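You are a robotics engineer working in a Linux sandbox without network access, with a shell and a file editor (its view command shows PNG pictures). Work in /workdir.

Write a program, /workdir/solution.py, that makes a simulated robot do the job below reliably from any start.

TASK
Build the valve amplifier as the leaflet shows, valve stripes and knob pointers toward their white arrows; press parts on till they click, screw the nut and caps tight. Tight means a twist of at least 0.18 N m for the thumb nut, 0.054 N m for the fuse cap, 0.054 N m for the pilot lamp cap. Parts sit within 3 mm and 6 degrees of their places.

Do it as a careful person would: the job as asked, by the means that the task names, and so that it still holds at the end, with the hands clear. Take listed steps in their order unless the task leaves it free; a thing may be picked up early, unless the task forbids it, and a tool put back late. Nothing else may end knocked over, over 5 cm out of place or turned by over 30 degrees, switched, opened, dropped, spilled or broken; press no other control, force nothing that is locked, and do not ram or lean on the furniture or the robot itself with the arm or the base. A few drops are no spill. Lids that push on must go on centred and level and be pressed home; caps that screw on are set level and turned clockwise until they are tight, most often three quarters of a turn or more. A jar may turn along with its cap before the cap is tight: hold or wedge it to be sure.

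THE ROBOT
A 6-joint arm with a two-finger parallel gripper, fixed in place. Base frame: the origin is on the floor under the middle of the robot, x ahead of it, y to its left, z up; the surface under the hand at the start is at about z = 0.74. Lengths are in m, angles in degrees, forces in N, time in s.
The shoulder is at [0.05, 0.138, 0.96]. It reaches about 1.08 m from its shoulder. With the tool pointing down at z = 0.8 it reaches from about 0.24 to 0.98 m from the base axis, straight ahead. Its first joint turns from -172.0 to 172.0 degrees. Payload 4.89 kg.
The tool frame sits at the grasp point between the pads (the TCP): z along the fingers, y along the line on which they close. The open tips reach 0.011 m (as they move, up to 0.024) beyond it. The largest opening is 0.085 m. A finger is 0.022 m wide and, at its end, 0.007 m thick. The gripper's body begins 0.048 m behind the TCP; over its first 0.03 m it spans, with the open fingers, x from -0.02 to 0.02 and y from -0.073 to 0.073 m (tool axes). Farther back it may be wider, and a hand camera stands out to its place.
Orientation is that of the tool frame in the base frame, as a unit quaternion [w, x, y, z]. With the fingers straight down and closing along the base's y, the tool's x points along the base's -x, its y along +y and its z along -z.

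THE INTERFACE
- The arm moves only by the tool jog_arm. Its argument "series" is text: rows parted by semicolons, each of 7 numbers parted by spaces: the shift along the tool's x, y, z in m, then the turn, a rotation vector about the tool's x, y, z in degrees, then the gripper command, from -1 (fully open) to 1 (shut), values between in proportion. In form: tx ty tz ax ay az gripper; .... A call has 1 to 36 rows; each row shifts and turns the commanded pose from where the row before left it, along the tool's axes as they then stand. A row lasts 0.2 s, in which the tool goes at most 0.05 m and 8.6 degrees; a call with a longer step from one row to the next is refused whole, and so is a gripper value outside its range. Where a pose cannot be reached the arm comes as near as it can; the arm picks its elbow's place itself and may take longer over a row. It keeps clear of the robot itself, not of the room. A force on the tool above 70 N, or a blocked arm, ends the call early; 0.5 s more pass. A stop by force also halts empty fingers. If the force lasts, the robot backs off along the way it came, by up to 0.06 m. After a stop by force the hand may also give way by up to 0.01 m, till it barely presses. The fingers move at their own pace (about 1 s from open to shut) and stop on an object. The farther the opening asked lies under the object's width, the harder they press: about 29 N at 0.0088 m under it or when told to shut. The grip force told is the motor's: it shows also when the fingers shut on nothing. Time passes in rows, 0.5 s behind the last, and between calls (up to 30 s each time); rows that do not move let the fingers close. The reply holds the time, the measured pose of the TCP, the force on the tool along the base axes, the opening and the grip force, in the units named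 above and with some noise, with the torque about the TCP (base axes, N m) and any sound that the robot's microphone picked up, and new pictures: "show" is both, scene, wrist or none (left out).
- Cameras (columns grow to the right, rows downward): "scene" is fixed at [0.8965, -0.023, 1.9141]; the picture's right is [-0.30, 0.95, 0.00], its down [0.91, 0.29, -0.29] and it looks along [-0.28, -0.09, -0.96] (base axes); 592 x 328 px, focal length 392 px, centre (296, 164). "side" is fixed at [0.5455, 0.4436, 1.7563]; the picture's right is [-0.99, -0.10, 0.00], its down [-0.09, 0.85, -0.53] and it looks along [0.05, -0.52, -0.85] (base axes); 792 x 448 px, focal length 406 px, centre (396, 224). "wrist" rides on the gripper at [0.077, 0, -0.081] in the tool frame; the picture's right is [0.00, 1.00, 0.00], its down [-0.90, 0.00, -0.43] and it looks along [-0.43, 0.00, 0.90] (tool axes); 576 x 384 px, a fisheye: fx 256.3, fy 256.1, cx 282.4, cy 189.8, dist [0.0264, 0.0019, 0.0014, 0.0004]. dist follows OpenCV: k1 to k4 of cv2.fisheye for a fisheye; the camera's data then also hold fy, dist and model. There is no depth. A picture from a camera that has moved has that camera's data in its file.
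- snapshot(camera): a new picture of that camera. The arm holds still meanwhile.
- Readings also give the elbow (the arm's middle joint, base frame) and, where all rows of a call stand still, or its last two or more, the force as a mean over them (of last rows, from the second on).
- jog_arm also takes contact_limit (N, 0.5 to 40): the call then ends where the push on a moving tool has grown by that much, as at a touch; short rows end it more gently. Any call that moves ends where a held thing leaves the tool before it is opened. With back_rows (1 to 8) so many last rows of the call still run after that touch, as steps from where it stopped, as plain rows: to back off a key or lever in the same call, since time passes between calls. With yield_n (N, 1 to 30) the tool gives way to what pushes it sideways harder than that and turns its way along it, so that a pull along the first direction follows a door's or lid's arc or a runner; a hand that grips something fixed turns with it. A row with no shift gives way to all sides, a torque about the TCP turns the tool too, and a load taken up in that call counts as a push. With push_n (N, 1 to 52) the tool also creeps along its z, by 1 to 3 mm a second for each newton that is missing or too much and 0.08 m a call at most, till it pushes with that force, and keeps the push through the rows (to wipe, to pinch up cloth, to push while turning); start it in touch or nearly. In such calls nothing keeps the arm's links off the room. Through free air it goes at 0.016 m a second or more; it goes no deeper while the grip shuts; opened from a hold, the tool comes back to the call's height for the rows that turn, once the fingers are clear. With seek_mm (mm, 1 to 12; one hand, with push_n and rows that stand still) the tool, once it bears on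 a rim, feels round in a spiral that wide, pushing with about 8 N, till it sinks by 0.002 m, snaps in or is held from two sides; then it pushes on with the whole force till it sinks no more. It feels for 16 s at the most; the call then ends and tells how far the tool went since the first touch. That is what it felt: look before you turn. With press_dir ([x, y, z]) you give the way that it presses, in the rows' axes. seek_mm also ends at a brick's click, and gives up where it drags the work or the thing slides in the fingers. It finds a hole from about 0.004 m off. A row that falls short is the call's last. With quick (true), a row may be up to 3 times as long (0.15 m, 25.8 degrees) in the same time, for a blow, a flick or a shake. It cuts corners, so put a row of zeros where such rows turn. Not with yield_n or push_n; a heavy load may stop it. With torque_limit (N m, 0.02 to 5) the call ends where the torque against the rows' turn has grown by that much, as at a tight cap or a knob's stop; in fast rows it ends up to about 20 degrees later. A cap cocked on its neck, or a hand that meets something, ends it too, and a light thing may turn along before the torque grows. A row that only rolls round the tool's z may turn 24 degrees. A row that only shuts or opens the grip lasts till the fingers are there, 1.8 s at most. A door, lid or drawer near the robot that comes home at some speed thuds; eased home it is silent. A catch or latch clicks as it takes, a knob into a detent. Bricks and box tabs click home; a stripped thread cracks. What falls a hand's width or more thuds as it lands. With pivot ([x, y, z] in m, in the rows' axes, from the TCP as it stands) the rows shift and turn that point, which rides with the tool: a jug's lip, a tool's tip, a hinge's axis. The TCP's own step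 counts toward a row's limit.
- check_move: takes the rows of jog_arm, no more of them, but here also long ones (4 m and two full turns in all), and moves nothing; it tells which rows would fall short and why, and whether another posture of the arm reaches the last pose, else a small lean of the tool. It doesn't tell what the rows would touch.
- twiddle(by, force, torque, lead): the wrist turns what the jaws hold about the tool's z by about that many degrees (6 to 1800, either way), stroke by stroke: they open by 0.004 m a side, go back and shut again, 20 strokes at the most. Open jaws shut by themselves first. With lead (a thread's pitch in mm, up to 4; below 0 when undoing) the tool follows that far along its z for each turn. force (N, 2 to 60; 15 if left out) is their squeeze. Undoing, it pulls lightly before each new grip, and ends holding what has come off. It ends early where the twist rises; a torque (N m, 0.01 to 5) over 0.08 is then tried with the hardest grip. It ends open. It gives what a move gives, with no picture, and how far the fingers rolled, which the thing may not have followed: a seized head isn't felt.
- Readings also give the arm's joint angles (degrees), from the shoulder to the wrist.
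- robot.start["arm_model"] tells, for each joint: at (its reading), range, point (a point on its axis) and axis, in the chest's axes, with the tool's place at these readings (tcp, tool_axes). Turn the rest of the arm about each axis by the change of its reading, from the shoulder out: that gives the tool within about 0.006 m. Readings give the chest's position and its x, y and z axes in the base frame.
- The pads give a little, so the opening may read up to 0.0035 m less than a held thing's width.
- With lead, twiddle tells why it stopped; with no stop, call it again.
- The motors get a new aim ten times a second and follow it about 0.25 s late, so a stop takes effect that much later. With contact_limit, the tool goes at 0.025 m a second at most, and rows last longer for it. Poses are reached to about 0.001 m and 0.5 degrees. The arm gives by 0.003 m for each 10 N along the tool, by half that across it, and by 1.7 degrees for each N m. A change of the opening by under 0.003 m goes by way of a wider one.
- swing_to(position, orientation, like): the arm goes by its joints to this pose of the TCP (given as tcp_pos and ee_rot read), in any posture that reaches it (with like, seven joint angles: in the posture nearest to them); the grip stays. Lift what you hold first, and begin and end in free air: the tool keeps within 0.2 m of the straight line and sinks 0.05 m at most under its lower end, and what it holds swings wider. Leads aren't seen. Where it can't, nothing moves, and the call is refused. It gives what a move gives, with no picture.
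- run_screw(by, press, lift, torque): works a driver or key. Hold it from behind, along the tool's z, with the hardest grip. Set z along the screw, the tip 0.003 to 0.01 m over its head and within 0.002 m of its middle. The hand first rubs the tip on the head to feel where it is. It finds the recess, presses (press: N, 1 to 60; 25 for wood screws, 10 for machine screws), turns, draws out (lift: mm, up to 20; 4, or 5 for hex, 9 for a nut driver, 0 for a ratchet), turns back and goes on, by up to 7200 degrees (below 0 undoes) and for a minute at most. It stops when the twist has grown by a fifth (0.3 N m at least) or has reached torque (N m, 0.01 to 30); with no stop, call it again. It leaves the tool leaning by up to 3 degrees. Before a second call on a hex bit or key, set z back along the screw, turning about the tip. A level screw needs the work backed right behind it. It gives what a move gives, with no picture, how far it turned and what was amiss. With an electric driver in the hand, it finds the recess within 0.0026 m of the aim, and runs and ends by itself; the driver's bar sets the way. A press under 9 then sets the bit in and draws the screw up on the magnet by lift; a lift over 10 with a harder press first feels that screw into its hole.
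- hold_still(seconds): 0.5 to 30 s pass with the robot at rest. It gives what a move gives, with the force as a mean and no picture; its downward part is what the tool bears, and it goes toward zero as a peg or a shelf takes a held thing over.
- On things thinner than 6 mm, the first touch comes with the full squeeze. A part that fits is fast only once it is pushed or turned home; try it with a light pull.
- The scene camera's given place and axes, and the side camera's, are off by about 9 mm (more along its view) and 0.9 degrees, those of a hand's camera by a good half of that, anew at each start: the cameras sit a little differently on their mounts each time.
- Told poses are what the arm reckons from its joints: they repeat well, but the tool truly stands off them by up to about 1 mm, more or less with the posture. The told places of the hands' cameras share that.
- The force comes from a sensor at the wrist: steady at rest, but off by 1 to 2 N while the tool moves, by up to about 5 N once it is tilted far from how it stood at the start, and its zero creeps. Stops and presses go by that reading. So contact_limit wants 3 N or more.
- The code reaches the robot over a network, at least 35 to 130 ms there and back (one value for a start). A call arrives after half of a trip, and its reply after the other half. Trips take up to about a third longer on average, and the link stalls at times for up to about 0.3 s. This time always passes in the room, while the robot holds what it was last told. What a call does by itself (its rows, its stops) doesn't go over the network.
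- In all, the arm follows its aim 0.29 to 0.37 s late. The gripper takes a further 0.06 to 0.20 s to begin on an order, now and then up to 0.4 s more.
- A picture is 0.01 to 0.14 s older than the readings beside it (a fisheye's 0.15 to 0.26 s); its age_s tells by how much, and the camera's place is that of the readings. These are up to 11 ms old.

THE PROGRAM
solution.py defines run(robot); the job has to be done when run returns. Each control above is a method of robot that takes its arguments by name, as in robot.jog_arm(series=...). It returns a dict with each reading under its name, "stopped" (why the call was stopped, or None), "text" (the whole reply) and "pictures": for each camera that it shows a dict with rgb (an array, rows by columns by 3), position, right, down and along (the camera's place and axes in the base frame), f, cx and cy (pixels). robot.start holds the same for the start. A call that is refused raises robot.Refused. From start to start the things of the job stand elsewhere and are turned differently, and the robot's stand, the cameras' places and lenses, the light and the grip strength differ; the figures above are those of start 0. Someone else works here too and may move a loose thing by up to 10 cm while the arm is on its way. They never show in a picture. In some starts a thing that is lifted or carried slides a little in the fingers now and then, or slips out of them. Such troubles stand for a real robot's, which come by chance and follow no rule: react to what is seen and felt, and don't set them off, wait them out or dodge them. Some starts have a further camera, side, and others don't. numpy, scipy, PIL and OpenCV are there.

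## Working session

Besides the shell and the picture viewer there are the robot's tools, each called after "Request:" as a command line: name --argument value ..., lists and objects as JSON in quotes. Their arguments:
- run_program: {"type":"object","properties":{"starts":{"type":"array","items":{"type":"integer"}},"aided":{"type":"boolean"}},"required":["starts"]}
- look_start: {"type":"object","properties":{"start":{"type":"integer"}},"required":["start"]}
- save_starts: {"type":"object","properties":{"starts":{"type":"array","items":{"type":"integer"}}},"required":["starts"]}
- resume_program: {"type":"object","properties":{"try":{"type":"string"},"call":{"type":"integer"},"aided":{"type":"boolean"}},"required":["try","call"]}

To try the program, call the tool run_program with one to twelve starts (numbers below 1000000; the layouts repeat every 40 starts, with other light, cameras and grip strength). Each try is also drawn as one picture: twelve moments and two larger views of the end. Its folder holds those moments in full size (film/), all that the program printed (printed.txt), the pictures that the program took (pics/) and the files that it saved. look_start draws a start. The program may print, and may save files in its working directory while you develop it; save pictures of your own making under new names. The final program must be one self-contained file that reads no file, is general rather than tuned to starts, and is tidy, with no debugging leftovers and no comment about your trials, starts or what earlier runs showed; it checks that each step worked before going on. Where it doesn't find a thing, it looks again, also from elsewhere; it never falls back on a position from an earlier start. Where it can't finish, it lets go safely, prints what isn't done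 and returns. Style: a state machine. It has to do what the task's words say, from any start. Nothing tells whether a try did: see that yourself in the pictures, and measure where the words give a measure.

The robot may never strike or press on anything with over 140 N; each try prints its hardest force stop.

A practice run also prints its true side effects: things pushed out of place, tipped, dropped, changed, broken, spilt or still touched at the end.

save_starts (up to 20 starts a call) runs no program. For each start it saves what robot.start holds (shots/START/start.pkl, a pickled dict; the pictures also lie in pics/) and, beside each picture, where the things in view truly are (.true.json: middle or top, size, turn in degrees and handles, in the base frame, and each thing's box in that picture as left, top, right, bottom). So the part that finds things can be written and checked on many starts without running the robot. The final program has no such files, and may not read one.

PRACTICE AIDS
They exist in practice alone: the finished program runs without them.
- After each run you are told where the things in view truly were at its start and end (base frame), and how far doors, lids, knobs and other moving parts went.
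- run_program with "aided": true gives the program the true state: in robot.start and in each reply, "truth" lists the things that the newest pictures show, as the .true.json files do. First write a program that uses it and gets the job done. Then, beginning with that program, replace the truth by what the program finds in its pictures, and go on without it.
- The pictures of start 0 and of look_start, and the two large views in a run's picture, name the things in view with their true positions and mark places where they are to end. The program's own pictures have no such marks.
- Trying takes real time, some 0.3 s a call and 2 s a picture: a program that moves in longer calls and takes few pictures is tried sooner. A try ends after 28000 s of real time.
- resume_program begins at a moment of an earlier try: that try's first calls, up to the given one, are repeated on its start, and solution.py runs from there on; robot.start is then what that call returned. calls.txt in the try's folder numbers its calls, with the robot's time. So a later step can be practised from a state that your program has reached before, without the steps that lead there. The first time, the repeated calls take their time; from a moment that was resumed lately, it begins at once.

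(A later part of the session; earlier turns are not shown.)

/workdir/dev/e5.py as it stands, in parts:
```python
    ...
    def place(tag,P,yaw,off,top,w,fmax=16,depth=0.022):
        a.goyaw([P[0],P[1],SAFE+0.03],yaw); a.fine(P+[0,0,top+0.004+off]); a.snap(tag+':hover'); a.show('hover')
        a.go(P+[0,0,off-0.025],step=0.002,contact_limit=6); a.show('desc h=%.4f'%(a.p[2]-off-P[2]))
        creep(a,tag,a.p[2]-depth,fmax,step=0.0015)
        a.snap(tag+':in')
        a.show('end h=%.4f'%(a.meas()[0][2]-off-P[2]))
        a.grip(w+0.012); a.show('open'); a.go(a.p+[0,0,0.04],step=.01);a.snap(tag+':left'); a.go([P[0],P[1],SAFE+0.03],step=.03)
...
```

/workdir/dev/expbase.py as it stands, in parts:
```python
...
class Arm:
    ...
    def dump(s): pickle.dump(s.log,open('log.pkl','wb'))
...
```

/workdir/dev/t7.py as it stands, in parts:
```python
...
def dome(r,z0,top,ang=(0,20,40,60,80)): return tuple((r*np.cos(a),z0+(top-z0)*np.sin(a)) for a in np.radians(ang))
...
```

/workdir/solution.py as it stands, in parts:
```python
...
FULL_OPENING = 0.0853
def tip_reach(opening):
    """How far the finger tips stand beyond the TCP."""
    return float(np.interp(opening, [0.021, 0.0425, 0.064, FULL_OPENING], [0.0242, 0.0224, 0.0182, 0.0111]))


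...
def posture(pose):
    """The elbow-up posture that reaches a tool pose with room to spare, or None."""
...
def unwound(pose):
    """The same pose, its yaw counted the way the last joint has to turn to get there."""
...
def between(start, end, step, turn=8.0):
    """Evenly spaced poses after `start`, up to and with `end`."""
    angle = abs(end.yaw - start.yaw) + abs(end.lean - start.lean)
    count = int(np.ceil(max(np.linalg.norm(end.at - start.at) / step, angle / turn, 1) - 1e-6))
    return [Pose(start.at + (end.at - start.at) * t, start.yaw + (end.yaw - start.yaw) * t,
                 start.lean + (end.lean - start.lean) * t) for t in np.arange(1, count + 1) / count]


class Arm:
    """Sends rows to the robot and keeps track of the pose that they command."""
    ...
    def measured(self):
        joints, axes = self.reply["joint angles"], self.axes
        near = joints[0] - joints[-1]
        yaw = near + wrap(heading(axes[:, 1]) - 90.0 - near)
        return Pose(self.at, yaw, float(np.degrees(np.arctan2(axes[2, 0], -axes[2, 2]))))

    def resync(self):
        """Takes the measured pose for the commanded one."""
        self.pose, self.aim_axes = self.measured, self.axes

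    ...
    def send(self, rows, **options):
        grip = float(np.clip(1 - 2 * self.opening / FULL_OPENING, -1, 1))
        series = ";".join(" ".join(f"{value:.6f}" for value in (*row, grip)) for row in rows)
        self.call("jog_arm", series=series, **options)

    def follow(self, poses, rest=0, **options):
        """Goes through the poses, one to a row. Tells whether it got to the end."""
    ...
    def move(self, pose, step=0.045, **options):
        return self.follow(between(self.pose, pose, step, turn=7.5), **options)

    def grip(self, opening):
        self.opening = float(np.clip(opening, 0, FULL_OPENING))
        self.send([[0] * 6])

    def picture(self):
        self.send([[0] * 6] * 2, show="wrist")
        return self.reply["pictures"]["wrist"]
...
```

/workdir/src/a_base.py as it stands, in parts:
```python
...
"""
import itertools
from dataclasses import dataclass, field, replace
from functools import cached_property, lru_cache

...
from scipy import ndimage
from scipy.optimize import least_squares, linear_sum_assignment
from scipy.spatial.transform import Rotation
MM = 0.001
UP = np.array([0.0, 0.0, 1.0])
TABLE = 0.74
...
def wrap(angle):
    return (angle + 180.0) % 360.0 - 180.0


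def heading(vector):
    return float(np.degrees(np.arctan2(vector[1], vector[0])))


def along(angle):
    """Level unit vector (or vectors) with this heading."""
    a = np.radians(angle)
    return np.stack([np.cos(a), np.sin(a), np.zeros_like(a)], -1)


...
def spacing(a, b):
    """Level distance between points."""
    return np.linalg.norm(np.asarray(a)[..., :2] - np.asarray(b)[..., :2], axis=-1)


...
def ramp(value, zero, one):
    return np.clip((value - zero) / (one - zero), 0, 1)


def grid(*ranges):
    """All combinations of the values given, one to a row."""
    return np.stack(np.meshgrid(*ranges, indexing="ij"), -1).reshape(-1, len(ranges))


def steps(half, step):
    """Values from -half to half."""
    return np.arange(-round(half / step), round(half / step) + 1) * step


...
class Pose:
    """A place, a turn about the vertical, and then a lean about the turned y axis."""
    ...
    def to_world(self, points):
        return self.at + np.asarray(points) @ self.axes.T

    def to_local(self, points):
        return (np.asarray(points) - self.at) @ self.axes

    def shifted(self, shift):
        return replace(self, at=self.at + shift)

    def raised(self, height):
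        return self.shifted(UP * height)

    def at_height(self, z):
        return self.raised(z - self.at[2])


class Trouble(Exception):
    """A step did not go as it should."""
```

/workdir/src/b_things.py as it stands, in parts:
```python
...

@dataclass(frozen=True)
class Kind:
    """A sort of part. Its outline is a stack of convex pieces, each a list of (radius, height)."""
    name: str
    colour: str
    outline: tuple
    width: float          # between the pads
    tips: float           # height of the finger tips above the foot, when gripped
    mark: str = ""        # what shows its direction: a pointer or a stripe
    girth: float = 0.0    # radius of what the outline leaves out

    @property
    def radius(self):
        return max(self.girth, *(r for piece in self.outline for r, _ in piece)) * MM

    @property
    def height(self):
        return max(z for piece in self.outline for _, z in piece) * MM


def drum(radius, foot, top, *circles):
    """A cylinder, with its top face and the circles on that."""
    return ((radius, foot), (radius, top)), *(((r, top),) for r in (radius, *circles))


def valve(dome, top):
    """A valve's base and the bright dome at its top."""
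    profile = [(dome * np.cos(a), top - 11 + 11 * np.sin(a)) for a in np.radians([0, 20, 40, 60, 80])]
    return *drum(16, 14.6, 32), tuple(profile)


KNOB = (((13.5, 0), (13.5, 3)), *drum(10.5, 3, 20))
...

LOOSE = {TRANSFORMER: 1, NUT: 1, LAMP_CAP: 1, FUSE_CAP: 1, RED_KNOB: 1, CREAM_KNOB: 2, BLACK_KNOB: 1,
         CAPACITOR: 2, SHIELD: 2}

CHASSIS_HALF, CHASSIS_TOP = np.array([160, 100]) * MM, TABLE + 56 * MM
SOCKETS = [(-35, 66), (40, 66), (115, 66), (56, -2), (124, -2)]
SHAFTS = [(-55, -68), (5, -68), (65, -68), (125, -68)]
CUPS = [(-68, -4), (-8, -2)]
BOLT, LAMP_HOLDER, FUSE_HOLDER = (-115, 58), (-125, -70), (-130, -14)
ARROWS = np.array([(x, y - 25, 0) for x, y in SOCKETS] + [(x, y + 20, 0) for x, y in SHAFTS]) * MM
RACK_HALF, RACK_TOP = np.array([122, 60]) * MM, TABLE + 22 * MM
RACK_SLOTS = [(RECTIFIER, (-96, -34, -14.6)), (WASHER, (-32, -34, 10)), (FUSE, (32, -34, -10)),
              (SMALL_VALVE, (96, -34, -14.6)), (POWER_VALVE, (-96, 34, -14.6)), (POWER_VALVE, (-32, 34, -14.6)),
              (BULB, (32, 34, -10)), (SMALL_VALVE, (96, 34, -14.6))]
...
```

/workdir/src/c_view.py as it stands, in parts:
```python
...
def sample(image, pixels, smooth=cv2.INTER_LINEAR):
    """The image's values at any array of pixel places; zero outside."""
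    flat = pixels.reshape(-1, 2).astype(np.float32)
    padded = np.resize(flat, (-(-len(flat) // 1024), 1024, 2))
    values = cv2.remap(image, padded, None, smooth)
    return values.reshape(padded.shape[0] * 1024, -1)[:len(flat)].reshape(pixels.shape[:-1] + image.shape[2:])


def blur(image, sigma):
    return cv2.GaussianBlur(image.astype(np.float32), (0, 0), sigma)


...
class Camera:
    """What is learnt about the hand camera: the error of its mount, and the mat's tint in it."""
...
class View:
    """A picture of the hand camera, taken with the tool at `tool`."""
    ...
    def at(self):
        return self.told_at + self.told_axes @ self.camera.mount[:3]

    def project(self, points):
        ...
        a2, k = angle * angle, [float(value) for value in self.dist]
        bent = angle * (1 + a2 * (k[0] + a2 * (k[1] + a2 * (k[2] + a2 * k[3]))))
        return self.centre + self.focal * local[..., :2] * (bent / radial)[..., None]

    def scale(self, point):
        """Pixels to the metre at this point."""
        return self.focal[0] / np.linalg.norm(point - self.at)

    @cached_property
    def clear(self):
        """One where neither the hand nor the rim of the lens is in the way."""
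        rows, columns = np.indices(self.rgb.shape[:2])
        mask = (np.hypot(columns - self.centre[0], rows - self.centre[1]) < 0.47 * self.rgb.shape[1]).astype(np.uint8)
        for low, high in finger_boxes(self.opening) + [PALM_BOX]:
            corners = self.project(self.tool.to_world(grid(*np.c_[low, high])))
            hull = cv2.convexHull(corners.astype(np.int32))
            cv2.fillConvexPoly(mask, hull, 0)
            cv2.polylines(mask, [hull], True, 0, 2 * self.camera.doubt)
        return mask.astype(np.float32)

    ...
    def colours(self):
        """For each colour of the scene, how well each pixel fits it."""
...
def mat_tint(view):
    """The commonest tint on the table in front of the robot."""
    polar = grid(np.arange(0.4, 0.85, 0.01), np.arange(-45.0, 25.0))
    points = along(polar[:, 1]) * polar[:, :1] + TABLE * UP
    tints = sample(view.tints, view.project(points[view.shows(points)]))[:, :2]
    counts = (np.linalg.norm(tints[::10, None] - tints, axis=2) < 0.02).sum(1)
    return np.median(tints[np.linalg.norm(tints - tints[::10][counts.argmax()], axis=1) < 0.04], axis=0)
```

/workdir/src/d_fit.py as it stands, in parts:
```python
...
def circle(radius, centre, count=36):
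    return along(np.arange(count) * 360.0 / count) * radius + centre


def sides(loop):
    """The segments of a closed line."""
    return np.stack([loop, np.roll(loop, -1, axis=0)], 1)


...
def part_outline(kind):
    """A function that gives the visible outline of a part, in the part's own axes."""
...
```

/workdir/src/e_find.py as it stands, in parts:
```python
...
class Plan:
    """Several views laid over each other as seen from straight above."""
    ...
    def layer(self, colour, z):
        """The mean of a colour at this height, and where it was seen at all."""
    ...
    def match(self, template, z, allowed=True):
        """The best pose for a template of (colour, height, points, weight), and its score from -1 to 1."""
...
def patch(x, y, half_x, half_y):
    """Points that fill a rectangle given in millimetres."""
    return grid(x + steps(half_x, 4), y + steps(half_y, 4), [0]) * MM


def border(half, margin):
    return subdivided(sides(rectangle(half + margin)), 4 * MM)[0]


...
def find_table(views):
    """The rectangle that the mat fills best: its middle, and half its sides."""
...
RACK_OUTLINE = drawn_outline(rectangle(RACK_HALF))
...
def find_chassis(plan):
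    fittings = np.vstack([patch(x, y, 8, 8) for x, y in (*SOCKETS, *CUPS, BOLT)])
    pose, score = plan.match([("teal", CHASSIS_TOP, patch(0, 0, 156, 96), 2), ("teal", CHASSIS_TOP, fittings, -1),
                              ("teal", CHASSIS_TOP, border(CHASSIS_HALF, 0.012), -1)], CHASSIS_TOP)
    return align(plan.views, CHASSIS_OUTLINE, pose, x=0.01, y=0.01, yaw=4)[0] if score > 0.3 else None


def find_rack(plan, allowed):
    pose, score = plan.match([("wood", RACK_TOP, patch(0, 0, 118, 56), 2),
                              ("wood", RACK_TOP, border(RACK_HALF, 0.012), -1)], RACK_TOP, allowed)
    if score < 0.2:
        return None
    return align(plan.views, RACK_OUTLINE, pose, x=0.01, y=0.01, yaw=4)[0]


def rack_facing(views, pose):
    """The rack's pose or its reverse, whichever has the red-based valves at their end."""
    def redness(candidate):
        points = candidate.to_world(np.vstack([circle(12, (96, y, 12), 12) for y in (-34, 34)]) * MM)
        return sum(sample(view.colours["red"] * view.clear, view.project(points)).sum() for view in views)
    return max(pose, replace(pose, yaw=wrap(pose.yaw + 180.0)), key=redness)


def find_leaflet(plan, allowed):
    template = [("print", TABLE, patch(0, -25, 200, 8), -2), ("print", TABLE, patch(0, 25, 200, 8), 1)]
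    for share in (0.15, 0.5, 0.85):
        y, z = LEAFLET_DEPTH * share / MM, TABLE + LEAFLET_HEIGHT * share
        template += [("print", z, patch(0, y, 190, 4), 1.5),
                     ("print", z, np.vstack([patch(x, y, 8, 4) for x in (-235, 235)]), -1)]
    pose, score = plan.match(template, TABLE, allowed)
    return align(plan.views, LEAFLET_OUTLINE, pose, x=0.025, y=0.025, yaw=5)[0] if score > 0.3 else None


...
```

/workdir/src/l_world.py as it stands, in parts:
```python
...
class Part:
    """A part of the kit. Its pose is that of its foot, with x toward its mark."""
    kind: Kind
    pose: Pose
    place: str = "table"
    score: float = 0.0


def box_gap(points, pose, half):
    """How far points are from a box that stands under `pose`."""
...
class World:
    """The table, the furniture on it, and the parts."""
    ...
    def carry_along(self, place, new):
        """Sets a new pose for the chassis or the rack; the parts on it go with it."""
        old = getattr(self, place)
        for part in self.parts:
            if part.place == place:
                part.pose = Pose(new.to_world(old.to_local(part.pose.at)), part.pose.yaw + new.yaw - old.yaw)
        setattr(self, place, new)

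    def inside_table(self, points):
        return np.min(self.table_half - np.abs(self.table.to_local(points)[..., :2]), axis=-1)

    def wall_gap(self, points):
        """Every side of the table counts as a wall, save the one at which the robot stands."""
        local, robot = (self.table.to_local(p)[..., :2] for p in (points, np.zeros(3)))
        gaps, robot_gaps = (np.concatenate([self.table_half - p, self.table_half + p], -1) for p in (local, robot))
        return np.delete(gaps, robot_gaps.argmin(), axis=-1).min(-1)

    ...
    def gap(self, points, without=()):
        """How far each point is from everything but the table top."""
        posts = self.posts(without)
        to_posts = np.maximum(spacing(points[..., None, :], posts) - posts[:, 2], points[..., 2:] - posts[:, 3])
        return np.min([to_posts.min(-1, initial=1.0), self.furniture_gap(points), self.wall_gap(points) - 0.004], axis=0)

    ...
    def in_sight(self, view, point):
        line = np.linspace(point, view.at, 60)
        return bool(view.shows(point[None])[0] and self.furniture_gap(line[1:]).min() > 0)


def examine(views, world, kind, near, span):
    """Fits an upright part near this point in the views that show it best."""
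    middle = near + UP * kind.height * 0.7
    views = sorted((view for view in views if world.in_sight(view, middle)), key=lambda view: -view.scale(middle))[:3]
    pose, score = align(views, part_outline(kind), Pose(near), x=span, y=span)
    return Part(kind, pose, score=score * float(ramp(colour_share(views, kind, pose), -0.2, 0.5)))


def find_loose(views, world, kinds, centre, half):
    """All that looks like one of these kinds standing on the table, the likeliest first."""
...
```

```bash
cd /workdir; python3 - <<'E'
s=open('src/b_things.py').read()
a=s.index("def valve("); b=s.index("LOOSE =")
s=s[:a]+'''def dome(radius, foot, top):
    return tuple((radius * np.cos(a), foot + (top - foot) * np.sin(a)) for a in np.radians([0, 20, 40, 60, 80]))


KNOB = (((13.5, 0.5), (13.5, 3)), *drum(10.7, 3, 19.5))
TRANSFORMER = Kind("transformer", "copper", (((29, 2), (28.5, 28)), ((3.1, 29),)), 58, 8)
WASHER = Kind("washer", "steel", (((21, 2),), ((2.8, 2),)), 41.5, -2)
NUT = Kind("thumb nut", "brass", drum(11.7, 3.3, 14, 2.7), 25, 3, girth=12.5)
BULB = Kind("bulb", "steel", (((5.2, 10), *dome(5.2, 23.5, 28.5)),), 10.5, 19)
FUSE = Kind("fuse", "steel", drum(3, 10, 32), 6.4, 24)
LAMP_CAP = Kind("lamp cap", "red", (((13, 10),), ((12, 10), *dome(12, 16, 28))), 26, 3)
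FUSE_CAP = Kind("fuse cap", "black", drum(10.5, 0.4, 20.5), 21, 6)
RED_KNOB = Kind("red knob", "red", KNOB, 21.5, 6, "pointer")
CREAM_KNOB = Kind("cream knob", "cream", KNOB, 21.5, 6, "pointer")
BLACK_KNOB = Kind("black knob", "black", KNOB, 21.5, 6, "pointer")
CAPACITOR = Kind("capacitor", "blue", (((15, 0.7), (15, 49)), ((11.7, 50),)), 30, 30)
RECTIFIER = Kind("rectifier valve", "steel", (*drum(16, 13.5, 34), dome(14.1, 98, 108.5)), 41, 65, "stripe", 20.5)
POWER_VALVE = Kind("power valve", "steel", (*drum(16, 14, 34.5), dome(14.5, 82, 93.5)), 29.5, 61, "stripe")
SMALL_VALVE = Kind("small valve", "steel", (*drum(16, 14.6, 30.5), dome(14, 61, 71.5)), 28, 43, "stripe")
SHIELD = Kind("shield", "steel", (((17.5, 65),), ((7.8, 65),)), 39.5, 40, girth=20)

'''+s[b:]
s+='''

@dataclass(frozen=True)
class Step:
    """A step of the leaflet. Heights are those of the part's foot above the chassis's plate."""
    kind: Kind
    spot: tuple
    entry: float          # where the part first meets its fitting
    seat: float           # where it is home, or where its thread begins
    fastening: str = ""   # a click, a screw, or none
    facing: float = 0.0   # heading of its mark on the chassis
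    pitch: float = 0.0
    travel: float = 0.0   # how far it screws down
    torque: float = 0.0   # in N m


STEPS = [
    Step(TRANSFORMER, BOLT, 50, 1),
    Step(WASHER, BOLT, 50, 31),
    Step(NUT, BOLT, 50, 38, "screw", pitch=0.8, travel=5, torque=0.27),
    Step(BULB, LAMP_HOLDER, 13, 2),
    Step(FUSE, FUSE_HOLDER, 24, 2),
    Step(LAMP_CAP, LAMP_HOLDER, 30, 10, "screw", pitch=1.5, travel=3, torque=0.12),
    Step(FUSE_CAP, FUSE_HOLDER, 34, 19, "screw", pitch=1.5, travel=3, torque=0.12),
    *(Step(kind, spot, 16, 4, "click", 90) for kind, spot in zip((RED_KNOB, CREAM_KNOB, CREAM_KNOB, BLACK_KNOB), SHAFTS)),
    *(Step(CAPACITOR, spot, 12, 0, "click") for spot in CUPS),
    *(Step(kind, spot, 4, -10.6, "click", -90)
      for kind, spot in zip((RECTIFIER, POWER_VALVE, POWER_VALVE, SMALL_VALVE, SMALL_VALVE), SOCKETS)),
    *(Step(SHIELD, spot, 62, 0.5, "click") for spot in SOCKETS[3:]),
]
'''
open('src/b_things.py','w').write(s)

s=open('src/l_world.py').read()
s=s.replace('''    score: float = 0.0

''','''    score: float = 0.0
    certain: bool = False   # seen from close by, its kind and its mark too

''',1)
s+='''

def refresh(views, world, centre, half):
    """Brings the list of loose parts up to date with these views. Gives the doubtful finds."""
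    for part in [part for part in world.parts if part.place == "table"]:
        middle = part.pose.at + UP * part.kind.height / 2
        showing = [view for view in views if world.in_sight(view, middle)]
        if showing and all(sample(view.colours["mat"], view.project(circle(0.005, middle))).mean() > 0.8 for view in showing) \\
                and examine(showing, world, part.kind, part.pose.at, 0.005).score < 0.3:
            world.parts.remove(part)
    doubtful = []
    for found in find_loose(views, world, LOOSE, centre, half):
        same = [part for part in world.parts if part.place == "table"
                and spacing(part.pose.at, found.pose.at) < part.kind.radius + found.kind.radius]
        if found.score < 0.43:
            doubtful += [] if same else [found]
        elif not same:
            world.parts.append(found)
        elif same[0].kind.colour == found.kind.colour and spacing(same[0].pose.at, found.pose.at) > 0.004:
            same[0].pose, same[0].score, same[0].certain = found.pose, found.score, False
    return doubtful
'''
open('src/l_world.py','w').write(s)
E
cat > src/n_plan.py <<'E'


# ---------------------------------------------------------------- planning

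@dataclass(frozen=True)
class Grasp:
    pose: Pose
    opening: float
    direct: bool   # the part can go to its place in this grip


def grip_pose(kind, foot, yaw, lean=0.0):
    """The tool's pose for gripping an upright part."""
    slant = np.sin(np.radians(lean))
    tips = max(kind.tips, min(kind.tips, 5) + 11 * abs(slant))
    ends = Pose(foot + UP * tips * MM - along(yaw) * 6 * MM * slant, yaw, lean)
    return replace(ends, at=ends.to_world(UP * tip_reach(kind.width * MM)))


def holding(part_in_tool, part):
    """The tool's pose that brings a held part into the pose `part`; the held part's pose has x along the tool's."""
    turned = Pose(np.zeros(3), part.yaw, part.lean - part_in_tool.lean)
    return turned.shifted(part.at - turned.to_world(part_in_tool.at))


def release_opening(kind):
    return (kind.width + 9) * MM


def placing_cost(world, step, tool):
    """How awkward it is to fit a step's part with the tool ending in this pose; infinite if it can't be done."""
    under = [part for part in world.parts if spacing(part.pose.at, tool.at) < 0.015]
    turns = (0.0, -100.0, -50.0, 50.0, 100.0) if step.fastening == "screw" else (0.0,)
    room = min(world.room(replace(tool, yaw=tool.yaw + turn), release_opening(step.kind), under) for turn in turns)
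    if room < 0.002 or posture(tool.raised(0.08)) is None:
        return np.inf
    x, y, _ = tool.to_local(world.chassis.to_world(ARROWS)).T
    arrows = np.sum((x > -0.11) & (x < np.where(np.abs(y) > 0.045, 0.05, -0.015)) & (np.abs(y) < 0.17))
    return 3 * ramp(room, 0.012, 0.002) + 3 * ramp(arrows, 4, 1) + 2 * ramp(abs(posture(tool).roll), 120, 170)


def seat_point(world, step, height=None):
    return world.chassis.to_world(np.array([*step.spot, step.seat if height is None else height]) * MM)


def plan_grasp(world, part, step, now):
    """The best grip on a part: upright and fit for its place if that can be had, else any that is free."""
    kind = part.kind
    for lean in (0.0, 12.0, 22.0, 32.0, 42.0, 52.0):
        best, least = None, np.inf
        for yaw, sign in itertools.product(now.yaw + steps(175.0, 7.0), (1, -1) if 0 < lean < 25 else (1,)):
            pose = grip_pose(kind, part.pose.at, yaw, sign * lean)
            joints = posture(pose)
            if joints is None or posture(above(pose, part)) is None:
                continue
            pose = unwound(pose)
            for play in (0.008, 0.004):
                opening = kind.width * MM + 2 * play
                room = world.room(pose, opening, [part])
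                if room > 0.002 and world.room(above(pose, part), opening) > 0.002:
                    break
            else:
                continue
            cost = 4 * ramp(room, 0.012, 0.002) + (play < 0.008) + abs(pose.yaw - now.yaw) / 150
            cost += ramp(abs(joints.roll), 140, 170) + (sign < 0)
            direct = lean == 0
            if direct and kind.mark and (part.certain or kind.mark == "stripe"):
                turned = yaw + world.chassis.yaw + step.facing - part.pose.yaw
                placing = placing_cost(world, step, grip_pose(kind, seat_point(world, step), turned))
                direct = placing < np.inf
                cost += min(placing, 20)
            if kind.mark == "stripe":
                cost += 12 * ramp(abs(wrap(yaw + 180 - part.pose.yaw)), 15, 75)
            if cost < least:
                best, least = Grasp(pose, opening, direct), cost
        if best:
            return best
    return None


def above(grip, part):
    """Where the hand waits over a part, its tips clear of all that may stand round it."""
    return grip.at_height(max(part.pose.at[2] + part.kind.height + 0.012, TABLE + 0.078) + 0.024)


def plan_route(world, start, goal, opening, load):
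    """Legs of poses from start to goal: up, across, and down; lower and shorter ways first."""
    home = along(np.clip((heading(start.at) + heading(goal.at)) / 2, -45, 15)) * 0.56
    low = max(start.at[2], goal.at[2])
    heights = [low, *(z for z in np.arange(0.88, 1.17, 0.04) if z > low + 0.015)]
    for inward, height in sorted(itertools.product((0.0, 0.25, 0.6, 1.0), heights), key=lambda way: way[1] + 0.2 * way[0]):
        ends = [pose.at_height(height) for pose in (start, goal)]
        turns = [pose.shifted((home - pose.at) * [inward, inward, 0]) for pose in ends]
        corners = [start, ends[0], *turns, ends[1], goal]
        if any(posture(pose) is None for pose in ends):
            continue
        tight = min(0.008, *(world.room(pose, opening, load=load) for pose in ends))
        if tight > 0 and all(world.room(pose, opening, load=load) >
                             np.clip(0.3 * min(spacing(pose.at, end.at) for end in ends), 0.7 * tight, 0.025)
                             for a, b in zip(corners[1:4], corners[2:5]) for pose in between(a, b, 0.015)):
            return corners
    return None


def vantage(world, point, side=0.0):
    """A free pose from which the camera sees a point well, if there is one."""
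    for back, height, swing in itertools.product((0.04, 0.14, 0.24, 0.34), (0.99, 1.07), (0.0, 30.0, -30.0)):
        yaw = heading(point) + side + swing
        slant = np.degrees(np.arctan2(back + 0.077, height + 0.081 - point[2]))
        pose = Pose(point - along(yaw) * back, yaw, min(0.0, 22.0 - slant)).at_height(height)
        if world.room(pose, FULL_OPENING) > 0.025:
            return pose
    return None
E
cat > src/p_job.py <<'E'


# ---------------------------------------------------------------- the job

class Job:
    """The state machine. Each state is a method that gives the state to follow."""

    def __init__(self, robot):
        self.arm, self.camera, self.world = Arm(robot), Camera(), World()
        self.todo = list(STEPS)
        self.survey_views, self.doubtful, self.bare = [], [], None
        self.part = self.grasp = None
        self.held = None   # the held part's pose from the tool
        self.tries = Counter()

    def run(self):
        state = self.survey
        while state:
            try:
                state = state()
            except Trouble as trouble:
                print(f"{self.step.kind.name}: {trouble}")
                state = self.recover

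    @property
    def step(self):
        return self.todo[0]

    def attempt(self, what, limit):
        """Counts a try at something in this step, and tells whether it is still allowed."""
        self.tries[what] += 1
        return self.tries[what] <= limit

    # ------------------------------------------------------------ moving and looking

    def look(self):
        return View(self.arm.picture(), self.camera, self.arm.measured, self.arm.width)

    @property
    def load(self):
        if not self.held:
            return np.zeros((0, 3))
        kind = self.part.kind
        return self.held.to_world(np.vstack([circle(kind.radius, UP * z, 10) for z in (0, kind.height / 2)]))

    def travel(self, goal):
        width = self.part.kind.width * MM if self.held else self.arm.opening
        corners = plan_route(self.world, self.arm.pose, unwound(goal), width, self.load)
        if corners is None:
            raise Trouble("there is no free way")
        poses = []
        for start, end in zip(corners, corners[1:]):
            if np.linalg.norm(end.at - start.at) > 1e-4 or abs(end.yaw - start.yaw) + abs(end.lean - start.lean) > 0.05:
                poses += between(start, end, 0.03 if self.held else 0.045, turn=7.0) + [end]
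        if not self.arm.follow(poses, rest=1):
            raise Trouble(f"the arm did not get there ({self.arm.reply['stopped']})")

    def rise(self, height):
        if not self.arm.move(self.arm.pose.raised(height), step=0.012, rest=1):
            raise Trouble(f"the hand did not come up ({self.arm.reply['stopped']})")

    def feel_down(self, depth, step=0.002):
        """Lowers the tool until it meets something. Tells whether it went all the way."""
        return self.arm.move(self.arm.pose.raised(-depth), step=step, rest=1, contact_limit=6)

    def let_go(self):
        self.arm.grip(release_opening(self.part.kind))
        self.arm.resync()
        self.held = None

    # ------------------------------------------------------------ getting to know the table

    def survey(self):
        """Looks over the table from high up; each pose is checked against the walls seen so far."""
        self.arm.opening = FULL_OPENING
        self.arm.move(self.arm.pose.at_height(1.15))
        self.survey_views = []
        for azimuth, lean in ((-8, 0), (-40, 0), (-40, -30), (-8, -30), (24, -30), (24, 0)):
            pose = Pose(along(azimuth) * (0.6 if lean else 0.5) + UP * 1.15, azimuth, lean)
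            if self.survey_views and self.world.room(pose, FULL_OPENING) < 0.01:
                continue
            self.arm.move(unwound(pose))
            self.survey_views.append(self.look())
            if len(self.survey_views) <= 2:
                self.camera.mat = mat_tint(self.survey_views[0])
                self.world.table, self.world.table_half = find_table(self.survey_views)
        self.read_furniture()
        return self.calibrate

    def read_furniture(self):
        world, plan = self.world, Plan(self.survey_views)
        world.table, world.table_half = find_table(self.survey_views)
        on_table = world.inside_table(plan.points) > 0.04
        world.chassis = world.chassis or find_chassis(plan)
        world.rack, world.leaflet = find_rack(plan, on_table), find_leaflet(plan, on_table)
        if not (world.chassis and world.rack and world.leaflet):
            raise Trouble("the chassis, the rack or the leaflet does not show")
        mat, seen = plan.layer("mat", TABLE)
        self.bare = plan.points[(blur(mat * seen, 5) > 0.93) & on_table][::5] + UP * TABLE

    def calibrate(self):
        """Learns how the camera sits on the hand, from views of the chassis on all sides."""
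        chassis = self.world.chassis
        views = [view for view in self.survey_views if spacing(view.at, chassis.at) < 0.35]
        base = posture(Pose(chassis.at)).base
        for height, turns in ((0.98, (135, 45, -45, -135)), (0.885, (-135, -45, 45, 135))):
            for turn in turns:
                poses = (Pose(chassis.at + along(base + turn) * shift, base + turn).at_height(height) for shift in (0.03, 0.0, -0.04))
                pose = next((pose for pose in poses if self.world.room(pose, FULL_OPENING) > 0.02), None)
                if pose:
                    self.travel(pose)
                    views.append(self.look())
        self.world.chassis, miss = calibrate(views, self.camera, chassis)
        if miss > 0.4:
            raise Trouble("the views of the chassis do not agree")
        self.camera.doubt = 3
        return self.take_stock

    def take_stock(self):
        self.read_furniture()
        world = self.world
        world.parts = [Part(kind, Pose(world.rack.to_world(np.array(slot) * MM), world.rack.yaw - 90), "rack", 1.0)
                       for kind, slot in RACK_SLOTS]
        self.doubtful = refresh(self.survey_views, world, (0.62, -0.25), (0.55, 0.7))
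        return self.choose

    # ------------------------------------------------------------ fetching a part

    def choose(self):
        """Picks the part for the next step. A knob and a cap of one colour may be mistaken from afar."""
        if not self.todo:
            return self.finish
        kind = self.step.kind
        free = [part for part in self.world.parts if part.place in ("table", "rack")]
        parts = [part for part in free if part.kind is kind]
        parts = parts or [part for part in free if part.kind is TWINS.get(kind) and not part.certain]
        if not parts:
            return self.search
        self.part = max(parts, key=lambda part: (part.certain, round(part.score, 1), -np.hypot(*part.pose.at[:2])))
        return self.approach

    def search(self):
        """Looks for a missing part: first where something like it showed, then all over the table."""
        if not self.attempt("search", 24):
            return self.finish
        hints = [part for part in self.doubtful if part.kind.colour == self.step.kind.colour and part.score > 0.24]
        if hints:
            self.doubtful.remove(hints[0])
            point = hints[0].pose.at
        else:
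            polar = grid((0.55, 0.75, 0.95), (-62, -47, -32, -17, -2, 15))
            points = along(polar[:, 1]) * polar[:, :1] + UP * TABLE
            points = points[self.world.inside_table(points) > -0.05]
            self.tries["sweep"] += 1
            point = points[self.tries["sweep"] % len(points)]
        pose = vantage(self.world, point, 40.0 * (self.tries["search"] % 3 - 1))
        if pose:
            self.arm.opening = FULL_OPENING
            self.travel(pose)
            refresh([self.look()], self.world, point[:2], (0.25, 0.25))
        return self.choose

    def approach(self):
        """Goes over the part and looks at it and at what stands round it."""
        if not self.attempt("approach", 14):
            return self.finish
        part, arm = self.part, self.arm
        grasp = plan_grasp(self.world, part, self.step, arm.pose)
        if grasp is None:
            self.world.parts.remove(part)
            self.doubtful.insert(0, part)
            raise Trouble("there is no room to grip it")
        arm.opening = max(grasp.opening, 0.04)
        self.travel(above(grasp.pose, part))
        view = self.look()
        if not (self.inspect_racked if part.place == "rack" else self.inspect_loose)(view):
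            return self.choose
        self.grasp = plan_grasp(self.world, part, self.step, arm.pose)
        if self.grasp is None or spacing(self.grasp.pose.at, arm.at) > 0.012 \
                or abs(self.grasp.pose.yaw - arm.pose.yaw) + abs(self.grasp.pose.lean - arm.pose.lean) > 30:
            return self.approach
        return self.pick

    def inspect_loose(self, view):
        """Measures the chosen part from close by. Tells whether it is there and is the right one."""
        part, world = self.part, self.world
        refresh([view], world, part.pose.at[:2], (0.16, 0.16))
        if part not in world.parts:
            return False
        seen = examine([view], world, part.kind, part.pose.at, 0.006)
        if part.kind in TWINS:
            knob, cap = sorted((part.kind, TWINS[part.kind]), key=lambda kind: not kind.mark)
            seen = examine([view], world, knob, part.pose.at, 0.006)
            if read_mark(view, knob, seen.pose)[1] < 0.12:
                seen = examine([view], world, cap, part.pose.at, 0.006)
        if seen.score < 0.33:
            world.parts.remove(part)
            return False
        part.kind, part.pose, part.score, part.certain = seen.kind, seen.pose, seen.score, True
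        if part.kind.mark:
            part.pose = replace(part.pose, yaw=read_mark(view, part.kind, part.pose)[0])
        return part.kind is self.step.kind

    def inspect_racked(self, view):
        part, world = self.part, self.world
        rack, score = align([view], RACK_OUTLINE, world.rack, x=0.004, y=0.004, yaw=1.5)
        if score < 0.35:
            self.find_again("rack")
            return False
        world.carry_along("rack", rack)
        pose, score = align([view], part_outline(part.kind), Pose(part.pose.at), x=0.002, y=0.002, pull=0.05)
        if score < 0.3:
            part.place = "lost"
            return False
        part.pose, part.certain = replace(pose, yaw=part.pose.yaw), True
        if part.kind.mark:
            yaw, contrast = read_mark(view, part.kind, pose)
            if contrast > 0.2:
                part.pose = replace(pose, yaw=yaw)
        return True

    def find_again(self, place):
        """Looks from higher up for the chassis or the rack, which is not where it was."""
        point = getattr(self.world, place).at
        for side in (0.0, 60.0, -60.0):
            pose = vantage(self.world, point, side)
            if pose is None:
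                continue
            self.travel(pose.at_height(1.1))
            plan = Plan([self.look()], point[:2], (0.32, 0.32))
            found = find_chassis(plan) if place == "chassis" else find_rack(plan, self.world.inside_table(plan.points) > 0.04)
            if found:
                return self.world.carry_along(place, found)
        raise Trouble(f"the {place} does not show")

    def pick(self):
        part, arm, grasp = self.part, self.arm, self.grasp
        arm.opening = grasp.opening
        arm.move(above(grasp.pose, part), step=0.01, rest=2)
        if not self.feel_down(arm.pose.at[2] - grasp.pose.at[2], step=0.005):
            raise Trouble("the fingers met something on the way down")
        arm.grip(max(part.kind.width * MM - 0.014, 0))
        if abs(arm.width - part.kind.width * MM) > 0.004:
            raise Trouble("the fingers did not close on it")
        tool = arm.measured
        self.held = Pose(tool.to_local(part.pose.at) * [1, 0, 1], 0.0, -tool.lean)
        self.spin, self.origin = part.pose.yaw - tool.yaw, part.place
        part.place = "hand"
        self.rise(0.03)
        return self.aim if grasp.direct else self.set_down

    def set_down(self):
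        """Stands the part on a free patch of the table, where it can be gripped afresh."""
        part, world = self.part, self.world
        radius = np.hypot(*self.bare[:, :2].T)
        spots = self.bare[(radius > 0.42) & (radius < 0.78)]
        cost = spacing(spots, self.arm.at) + 5 * ramp(world.gap(spots + UP * 0.005), 0.085, 0.03) \
            + ramp(world.wall_gap(spots), 0.2, 0.1) + ramp(world.inside_table(spots), 0.1, 0.05)
        for spot, turn in itertools.product(spots[np.argsort(cost)][:400:10], (0.0, 45.0, -45.0, 90.0, -90.0)):
            tool = holding(self.held, Pose(spot, self.arm.pose.yaw + turn))
            if world.room(tool.raised(0.002), release_opening(part.kind)) > 0.01 and posture(tool.raised(0.08)):
                break
        else:
            raise Trouble("there is no free patch on the table")
        self.travel(tool.raised(0.08))
        self.feel_down(0.068, step=0.005)
        self.feel_down(0.03)
        self.let_go()
        part.pose, part.place, part.certain = Pose(spot), "table", False
        self.rise(0.05)
        return self.approach

    # ------------------------------------------------------------ fitting it

    @property
    def foot_height(self):
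        """Of the held part, in millimetres above the plate."""
        return (self.arm.measured.to_world(self.held.at)[2] - self.world.chassis.at[2]) / MM

    def tool_for(self, height, yaw):
        """The tool's pose that has the held part over its place. A mark decides the yaw."""
        step = self.step
        if step.kind.mark:
            yaw += wrap(self.world.chassis.yaw + step.facing - self.spin - yaw)
        return holding(self.held, Pose(seat_point(self.world, step, height), yaw))

    def measure_held(self, view):
        """Finds how the part sits in the fingers now. Tells whether it showed."""
        kind, tool = self.part.kind, view.tool
        if kind in (BULB, FUSE):
            return True
        outline = part_outline(kind)
        expected = Pose(tool.to_world(self.held.at), tool.yaw, tool.lean + self.held.lean)
        pose, score = align([view], outline, expected, x=0.002, y=0.001, pull=0.03)
        slid, better = align([view], outline, replace(expected, at=pose.at), x=0.012, z=0.012, lean=10, pull=0.03)
        if better > score + 0.1:
            pose, score = slid, better
        if score < 0.3:
            return False
        self.held = Pose(tool.to_local(pose.at), 0.0, pose.lean - tool.lean)
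        if kind.mark:
            yaw, contrast = read_mark(view, kind, pose)
            if contrast < 0.1:
                return False
            self.spin = yaw - tool.yaw
        return True

    def aim(self):
        """Holds the part just over its place, and measures both in one picture."""
        if not self.attempt("aim", 12):
            return self.finish
        step, world, arm = self.step, self.world, self.arm
        yaws = [arm.pose.yaw] if step.kind.mark else arm.pose.yaw + steps(180.0, 15.0)
        costs = [placing_cost(world, step, tool) + abs(unwound(tool).yaw - arm.pose.yaw) / 150
                 for tool in (self.tool_for(step.seat, yaw) for yaw in yaws)]
        if min(costs) == np.inf:
            return self.set_down
        self.travel(self.tool_for(max(step.entry + 14, 26), yaws[np.argmin(costs)]))
        view = self.look()
        self.check_grip()
        chassis = relocate(view, world.chassis, seat_point(world, step))
        if chassis is None:
            self.find_again("chassis")
            return self.aim
        world.carry_along("chassis", chassis)
        if not self.measure_held(view):
            raise Trouble("it does not show well in the fingers")
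        goal = self.tool_for(step.entry, arm.pose.yaw)
        far = spacing(goal.at, arm.at) > 0.004 or abs(goal.yaw - arm.pose.yaw) + abs(goal.lean - arm.pose.lean) > 8
        return self.aim if far else self.insert

    def check_grip(self):
        if abs(self.arm.width - self.part.kind.width * MM) > 0.004:
            raise Trouble("it is not in the fingers as it was")

    def sink_to(self, height, short):
        """Lowers the part to a height, feeling round for the hole where it sticks more than `short` above."""
        for attempt in range(4):
            self.feel_down((self.foot_height - height) * MM)
            self.check_grip()
            if self.foot_height < height + short:
                return
            if attempt % 2 == 0:
                self.arm.send([[0] * 6] * 3, push_n=8, seek_mm=3 + attempt)
                self.arm.resync()
        raise Trouble("it does not go in")

    def insert(self):
        step, arm = self.step, self.arm
        arm.sounds.clear()
        arm.move(self.tool_for(step.entry + 12, arm.pose.yaw), step=0.004, rest=1)
        arm.move(self.tool_for(step.entry + 4, arm.pose.yaw), step=0.004, rest=1, contact_limit=6)
        if step.kind.mark:
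            self.sink_to(step.seat + 6, 2)
            self.true_up()
        self.sink_to(step.seat - 4, 6.5 - min(step.kind.tips, 0))
        return {"click": self.press, "screw": self.screw}.get(step.fastening, self.release)

    def true_up(self):
        """Turns the part, started on its fitting, till its mark points at the arrow."""
        for _ in range(3):
            if not self.measure_held(self.look()):
                raise Trouble("it does not show well in the fingers")
            error = wrap(self.world.chassis.yaw + self.step.facing - self.spin - self.arm.measured.yaw)
            if abs(error) < 2:
                return
            self.arm.move(replace(self.arm.pose, yaw=self.arm.pose.yaw + error), rest=1)
        raise Trouble("its mark does not come to the arrow")

    def press(self):
        start = self.arm.pose
        for depth in (0.004, 0.008):
            self.arm.move(start.raised(-depth), step=0.0015, rest=2)
            if any("snap" in sound for sound in self.arm.sounds):
                break
        else:
            self.arm.move(start, step=0.003)
            raise Trouble("it did not click")
        self.arm.move(start, step=0.003)
        return self.release

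    def screw(self):
        step, arm = self.step, self.arm
        turned = 0.0
        for _ in range(6):
            arm.call("twiddle", by=1080, force=15, torque=step.torque, lead=step.pitch)
            arm.resync()
            arm.opening = arm.width
            turned += arm.reply.get("fingers rolled", 0.0)
            if "torque asked" in (arm.reply["stopped"] or ""):
                return self.release
        raise Trouble("it does not come tight")

    def release(self):
        part, step = self.part, self.step
        self.let_go()
        part.pose = Pose(seat_point(self.world, step, step.seat - step.travel), self.world.chassis.yaw + step.facing)
        part.place = "chassis"
        self.rise(max(part.kind.height - part.kind.tips * MM + 0.012, 0.035))
        return self.check

    def check(self):
        part = self.part
        view = self.look()
        chassis = relocate(view, self.world.chassis, part.pose.at)
        if chassis:
            self.world.carry_along("chassis", chassis)
        pose, score = align([view], part_outline(part.kind), Pose(part.pose.at, view.tool.yaw), y=0.001, z=0.008)
        self.todo.pop(0)
        self.tries.clear()
        return self.choose

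    # ------------------------------------------------------------ trouble, and the end

    def recover(self):
        arm, part = self.arm, self.part
        if not self.attempt("recover", 10):
            return self.finish
        if self.bare is None or self.camera.doubt > 3:
            self.world = World()
            return self.survey
        arm.resync()
        if self.held and abs(arm.width - part.kind.width * MM) <= 0.004:
            arm.move(arm.pose.raised(0.03), step=0.005, rest=1)
            return self.aim if self.grasp.direct else self.set_down
        if self.held:
            self.held = None
            self.world.parts.remove(part)
        else:
            arm.grip(max(arm.opening, arm.width + 0.008))
            arm.resync()
        arm.move(arm.pose.raised(max(0.0, 0.95 - arm.at[2])), step=0.012, rest=1)
        return self.choose

    def finish(self):
        for step in self.todo:
            print(f"not done: {step.kind.name} at {step.spot}")
        self.arm.move(self.arm.pose.at_height(1.05), step=0.03)


def run(robot):
    Job(robot).run()
E
python3 - <<'E'
s=open('/workdir/src/a_base.py').read()
s=s.replace("import itertools\n","import itertools\nfrom collections import Counter\n").replace("least_squares, linear_sum_assignment","least_squares")
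open('/workdir/src/a_base.py','w').write(s)
s=open('/workdir/src/b_things.py').read()
s=s.replace('''LOOSE = {TRANSFORMER: 1, NUT: 1, LAMP_CAP: 1, FUSE_CAP: 1, RED_KNOB: 1, CREAM_KNOB: 2, BLACK_KNOB: 1,
         CAPACITOR: 2, SHIELD: 2}
''','''LOOSE = (TRANSFORMER, NUT, LAMP_CAP, FUSE_CAP, RED_KNOB, CREAM_KNOB, BLACK_KNOB, CAPACITOR, SHIELD)
TWINS = {LAMP_CAP: RED_KNOB, RED_KNOB: LAMP_CAP, FUSE_CAP: BLACK_KNOB, BLACK_KNOB: FUSE_CAP}
''')
open('/workdir/src/b_things.py','w').write(s)
s=open('/workdir/src/e_find.py').read()
a=s.index("def find_rack("); b=s.index("def find_leaflet")
s=s[:a]+'''def find_rack(plan, allowed):
    """The rack; the red-based valves tell which end is which."""
    def redness(candidate):
        points = candidate.to_world(np.vstack([circle(12, (96, y, 12), 12) for y in (-34, 34)]) * MM)
        return sum(sample(view.colours["red"] * view.clear, view.project(points)).sum() for view in plan.views)

    pose, score = plan.match([("wood", RACK_TOP, patch(0, 0, 118, 56), 2),
                              ("wood", RACK_TOP, border(RACK_HALF, 0.012), -1)], RACK_TOP, allowed)
    if score < 0.2:
        return None
    pose, _ = align(plan.views, RACK_OUTLINE, pose, x=0.01, y=0.01, yaw=4)
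    return max(pose, replace(pose, yaw=wrap(pose.yaw + 180.0)), key=redness)


'''+s[b:]
open('/workdir/src/e_find.py','w').write(s)
s=open('/workdir/src/c_view.py').read()
s=s.replace('''    @cached_property
    def clear(self):
        """One where neither the hand nor the rim of the lens is in the way."""
''','''    @cached_property
    def clear(self):
        """One where neither the hand nor the rim of the lens is in the way."""
''')
open('/workdir/src/c_view.py','w').write(s)
E
cat > dev/trace.py <<'E'


# ======== development trace
import pickle as _pk, time as _tm, traceback as _tb
_LOG=open('trace.txt','w'); _VIEWS=[]; _ST={'s':'','job':None}
def _p(*a): print(*a,file=_LOG,flush=True)
def _f(v,s=1,n=1): return '['+' '.join(f'{x*s:.{n}f}' for x in v)+']'
_call=Arm.call
def call(self,control,**k):
    _call(self,control,**k); r=self.reply; j=_ST['job']; _ST['n']=_ST.get('n',0)+1
    if r['stopped'] or r.get('heard') or control!='jog_arm' or 'push_n' in k:
        ex={a:b for a,b in r.items() if a in('heard','fingers rolled','strokes') or 'since' in a or 'went' in a}
        _p(f"      #{_ST['n']} {control} {({a:b for a,b in k.items() if a!='series'})} F{_f(r['force'])} w{r['gripper_width']*1e3:.1f} h{j.foot_height if j and j.held and j.world.chassis else 0:.1f}",(r['stopped'] or '')[:110],ex or '')
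Arm.call=call
_look=Job.look
def look(self):
    v=_look(self); pic=dict(self.arm.reply['pictures']['wrist']); pic['rgb']=cv2.imencode('.png',pic['rgb'])[1]
    P=lambda p:p and (p.at,p.yaw,p.lean)
    _VIEWS.append(dict(state=_ST['s'],n=_ST['n'],step=20-len(self.todo),pic=pic,tool=P(v.tool),opening=v.opening,held=P(self.held),part=self.part and (self.part.kind.name,P(self.part.pose),self.part.place),mount=self.camera.mount.copy(),mat=self.camera.mat,chassis=P(self.world.chassis),rack=P(self.world.rack),leaflet=P(self.world.leaflet),table=(P(self.world.table),self.world.table_half),parts=[(p.kind.name,P(p.pose),p.place) for p in self.world.parts],truth=self.arm.reply.get('truth')))
    return v
Job.look=look
_align=align
def align(views,outline,pose,**k):
    q,s=_align(views,outline,pose,**k)
    import sys
    who=sys._getframe(1).f_code.co_name
    if who in('measure_held','check','inspect_racked'): _p(f'      {who} d{_f(pose.to_local(q.at),1e3)} yaw{q.yaw-pose.yaw:.1f} lean{q.lean-pose.lean:.1f} s{s:.2f}')
    return q,s
_mark=read_mark
def read_mark(view,kind,pose):
    a,c=_mark(view,kind,pose); _p(f'      mark {wrap(a-view.tool.yaw):.1f} c{c:.2f}'); return a,c
_rel=relocate
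def relocate(view,ch,near):
    q=_rel(view,ch,near); _p('      relocate',q and f'd{_f(q.to_world(ch.to_local(near))-near,1e3)} yaw{q.yaw-ch.yaw:.2f}'); return q
def _run(self):
    _ST['job']=self; state=self.survey; t0=_tm.time()
    while state:
        _ST['s']=n=state.__name__; a=self.arm
        if n!='choose': _p(f"{20-len(self.todo)} {self.todo[0].kind.name if self.todo else ''} {n} #{_ST.get('n',0)} t{a.reply['clock']:.0f} r{_tm.time()-t0:.0f} at{_f(a.at,1,3)} y{a.pose.yaw:.0f} l{a.pose.lean:.0f} w{a.width*1e3:.1f}"+(f" h{self.foot_height:.1f} e{_f(a.at-a.pose.at,1e3)} held{_f(self.held.at,1e3)}" if self.held else '')+(f" part{_f(self.part.pose.at,1,3)} s{self.part.score:.2f}" if n in('approach','pick') else ''))
        try: state=state()
        except Trouble as e:
            print(f'{self.step.kind.name} [{n}]: {e}'[:130]); _p('   TROUBLE',e); state=self.recover
        if n=='take_stock': _p('   stock',_f(self.camera.mount,1e3),[(p.kind.name,round(p.score,2)) for p in self.world.parts if p.place=='table'])
    print('clock',self.arm.reply['clock'],'real',round(_tm.time()-t0),'left',len(self.todo))
def run(robot):
    try: _run(Job(robot))
    finally: _pk.dump(_VIEWS,open('views.pkl','wb'))
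E
cat > build.sh <<'E'
#!/bin/sh
cd /workdir; if [ "$1" = final ]; then cat src/*.py > solution.py; else cat src/*.py dev/trace.py > solution.py; fi; python3 -m py_compile solution.py
E
chmod +x build.sh; ./build.sh; wc -l solution.py; git add -A >/dev/null; git commit -qm v1
```

```text
1530 solution.pybash: git: command not found
bash: git: command not found
```

Request:
run_program --starts '[0]'

```text
start 0: the program ran to its end; ended at 663 s after 191 calls; force stops 0; side effects: va bass is still touched; picture: runs/016_start0/film.png
truly, at the start (base frame, m): amplifier chassis middle [0.706, -0.184, 0.793], turned -91.0 degrees; ring transformer middle [0.738, -0.429, 0.755], turned -68.0 degrees; clamping washer middle [0.543, 0.208, 0.773], turned -110.0 degrees; rectifier valve middle [0.565, 0.268, 0.802], turned -90.0 degrees; power valve middle [0.607, 0.184, 0.794], turned -125.0 degrees; power valve middle [0.629, 0.245, 0.794], turned -80.0 degrees; small valve middle [0.563, 0.064, 0.783], turned -135.0 degrees; small valve middle [0.499, 0.087, 0.783], turned -100.0 degrees; valve shield middle [0.541, -0.337, 0.772], turned 13.0 degrees; valve shield middle [0.694, -0.592, 0.772], turned -158.0 degrees; can capacitor middle [0.758, -0.608, 0.765], turned 66.0 degrees; can capacitor middle [0.837, -0.485, 0.765], turned -8.0 degrees; red knob middle [0.551, -0.537, 0.75], turned 139.0 degrees; cream knob middle [0.885, -0.644, 0.75], turned -81.0 degrees; cream knob middle [0.443, -0.564, 0.75], turned 98.0 degrees; black knob middle [0.631, -0.61, 0.75], turned -25.0 degrees
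truly, at the end (base frame, m): amplifier chassis middle [0.705, -0.184, 0.793], turned -91.0 degrees; ring transformer middle [0.764, -0.07, 0.812], turned -158.0 degrees; clamping washer middle [0.764, -0.07, 0.828], turned 139.0 degrees; rectifier valve middle [0.563, 0.268, 0.802], turned -90.0 degrees; power valve middle [0.605, 0.184, 0.794], turned -125.0 degrees; power valve middle [0.627, 0.245, 0.794], turned -80.0 degrees; small valve middle [0.562, 0.064, 0.783], turned -135.0 degrees; small valve middle [0.498, 0.087, 0.783], turned -100.0 degrees; valve shield middle [0.541, -0.337, 0.772], turned 13.0 degrees; valve shield middle [0.694, -0.592, 0.772], turned -158.0 degrees; can capacitor middle [0.758, -0.608, 0.765], turned 66.0 degrees; can capacitor middle [0.837, -0.485, 0.765], turned -8.0 degrees; red knob middle [0.637, -0.128, 0.81], turned -94.0 degrees; cream knob middle [0.883, -0.641, 1.029], turned -81.0 degrees; cream knob middle [0.637, -0.188, 0.81], turned -88.0 degrees; black knob middle [0.631, -0.61, 0.75], turned -25.0 degrees
cream knob [set_down]: there is no free way
cream knob [set_down]: there is no free way
cream knob [set_down]: there is no free way
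cream knob [set_down]: there is no free way
cream knob [set_down]: there is no free way
cream knob [set_down]: there is no free way
cream knob [set_down]: there is no free way
cream knob [set_down]: there is no free way
cream knob [set_down]: there is no free way
cream knob [set_down]: there is no free way
cream knob [set_down]: there is no free way
not done: cream knob at (65, -68)
not done: black knob at (125, -68)
not done: capacitor at (-68, -4)
not done: capacitor at (-8, -2)
not done: rectifier valve at (-35, 66)
not done: power valve at (40, 66)
not done: power valve at (115, 66)
not done: small valve at (56, -2)
not done: small valve at (124, -2)
not done: shield at (56, -2)
not done: shield at (124, -2)
clock 663.4 real 495 left 11
```

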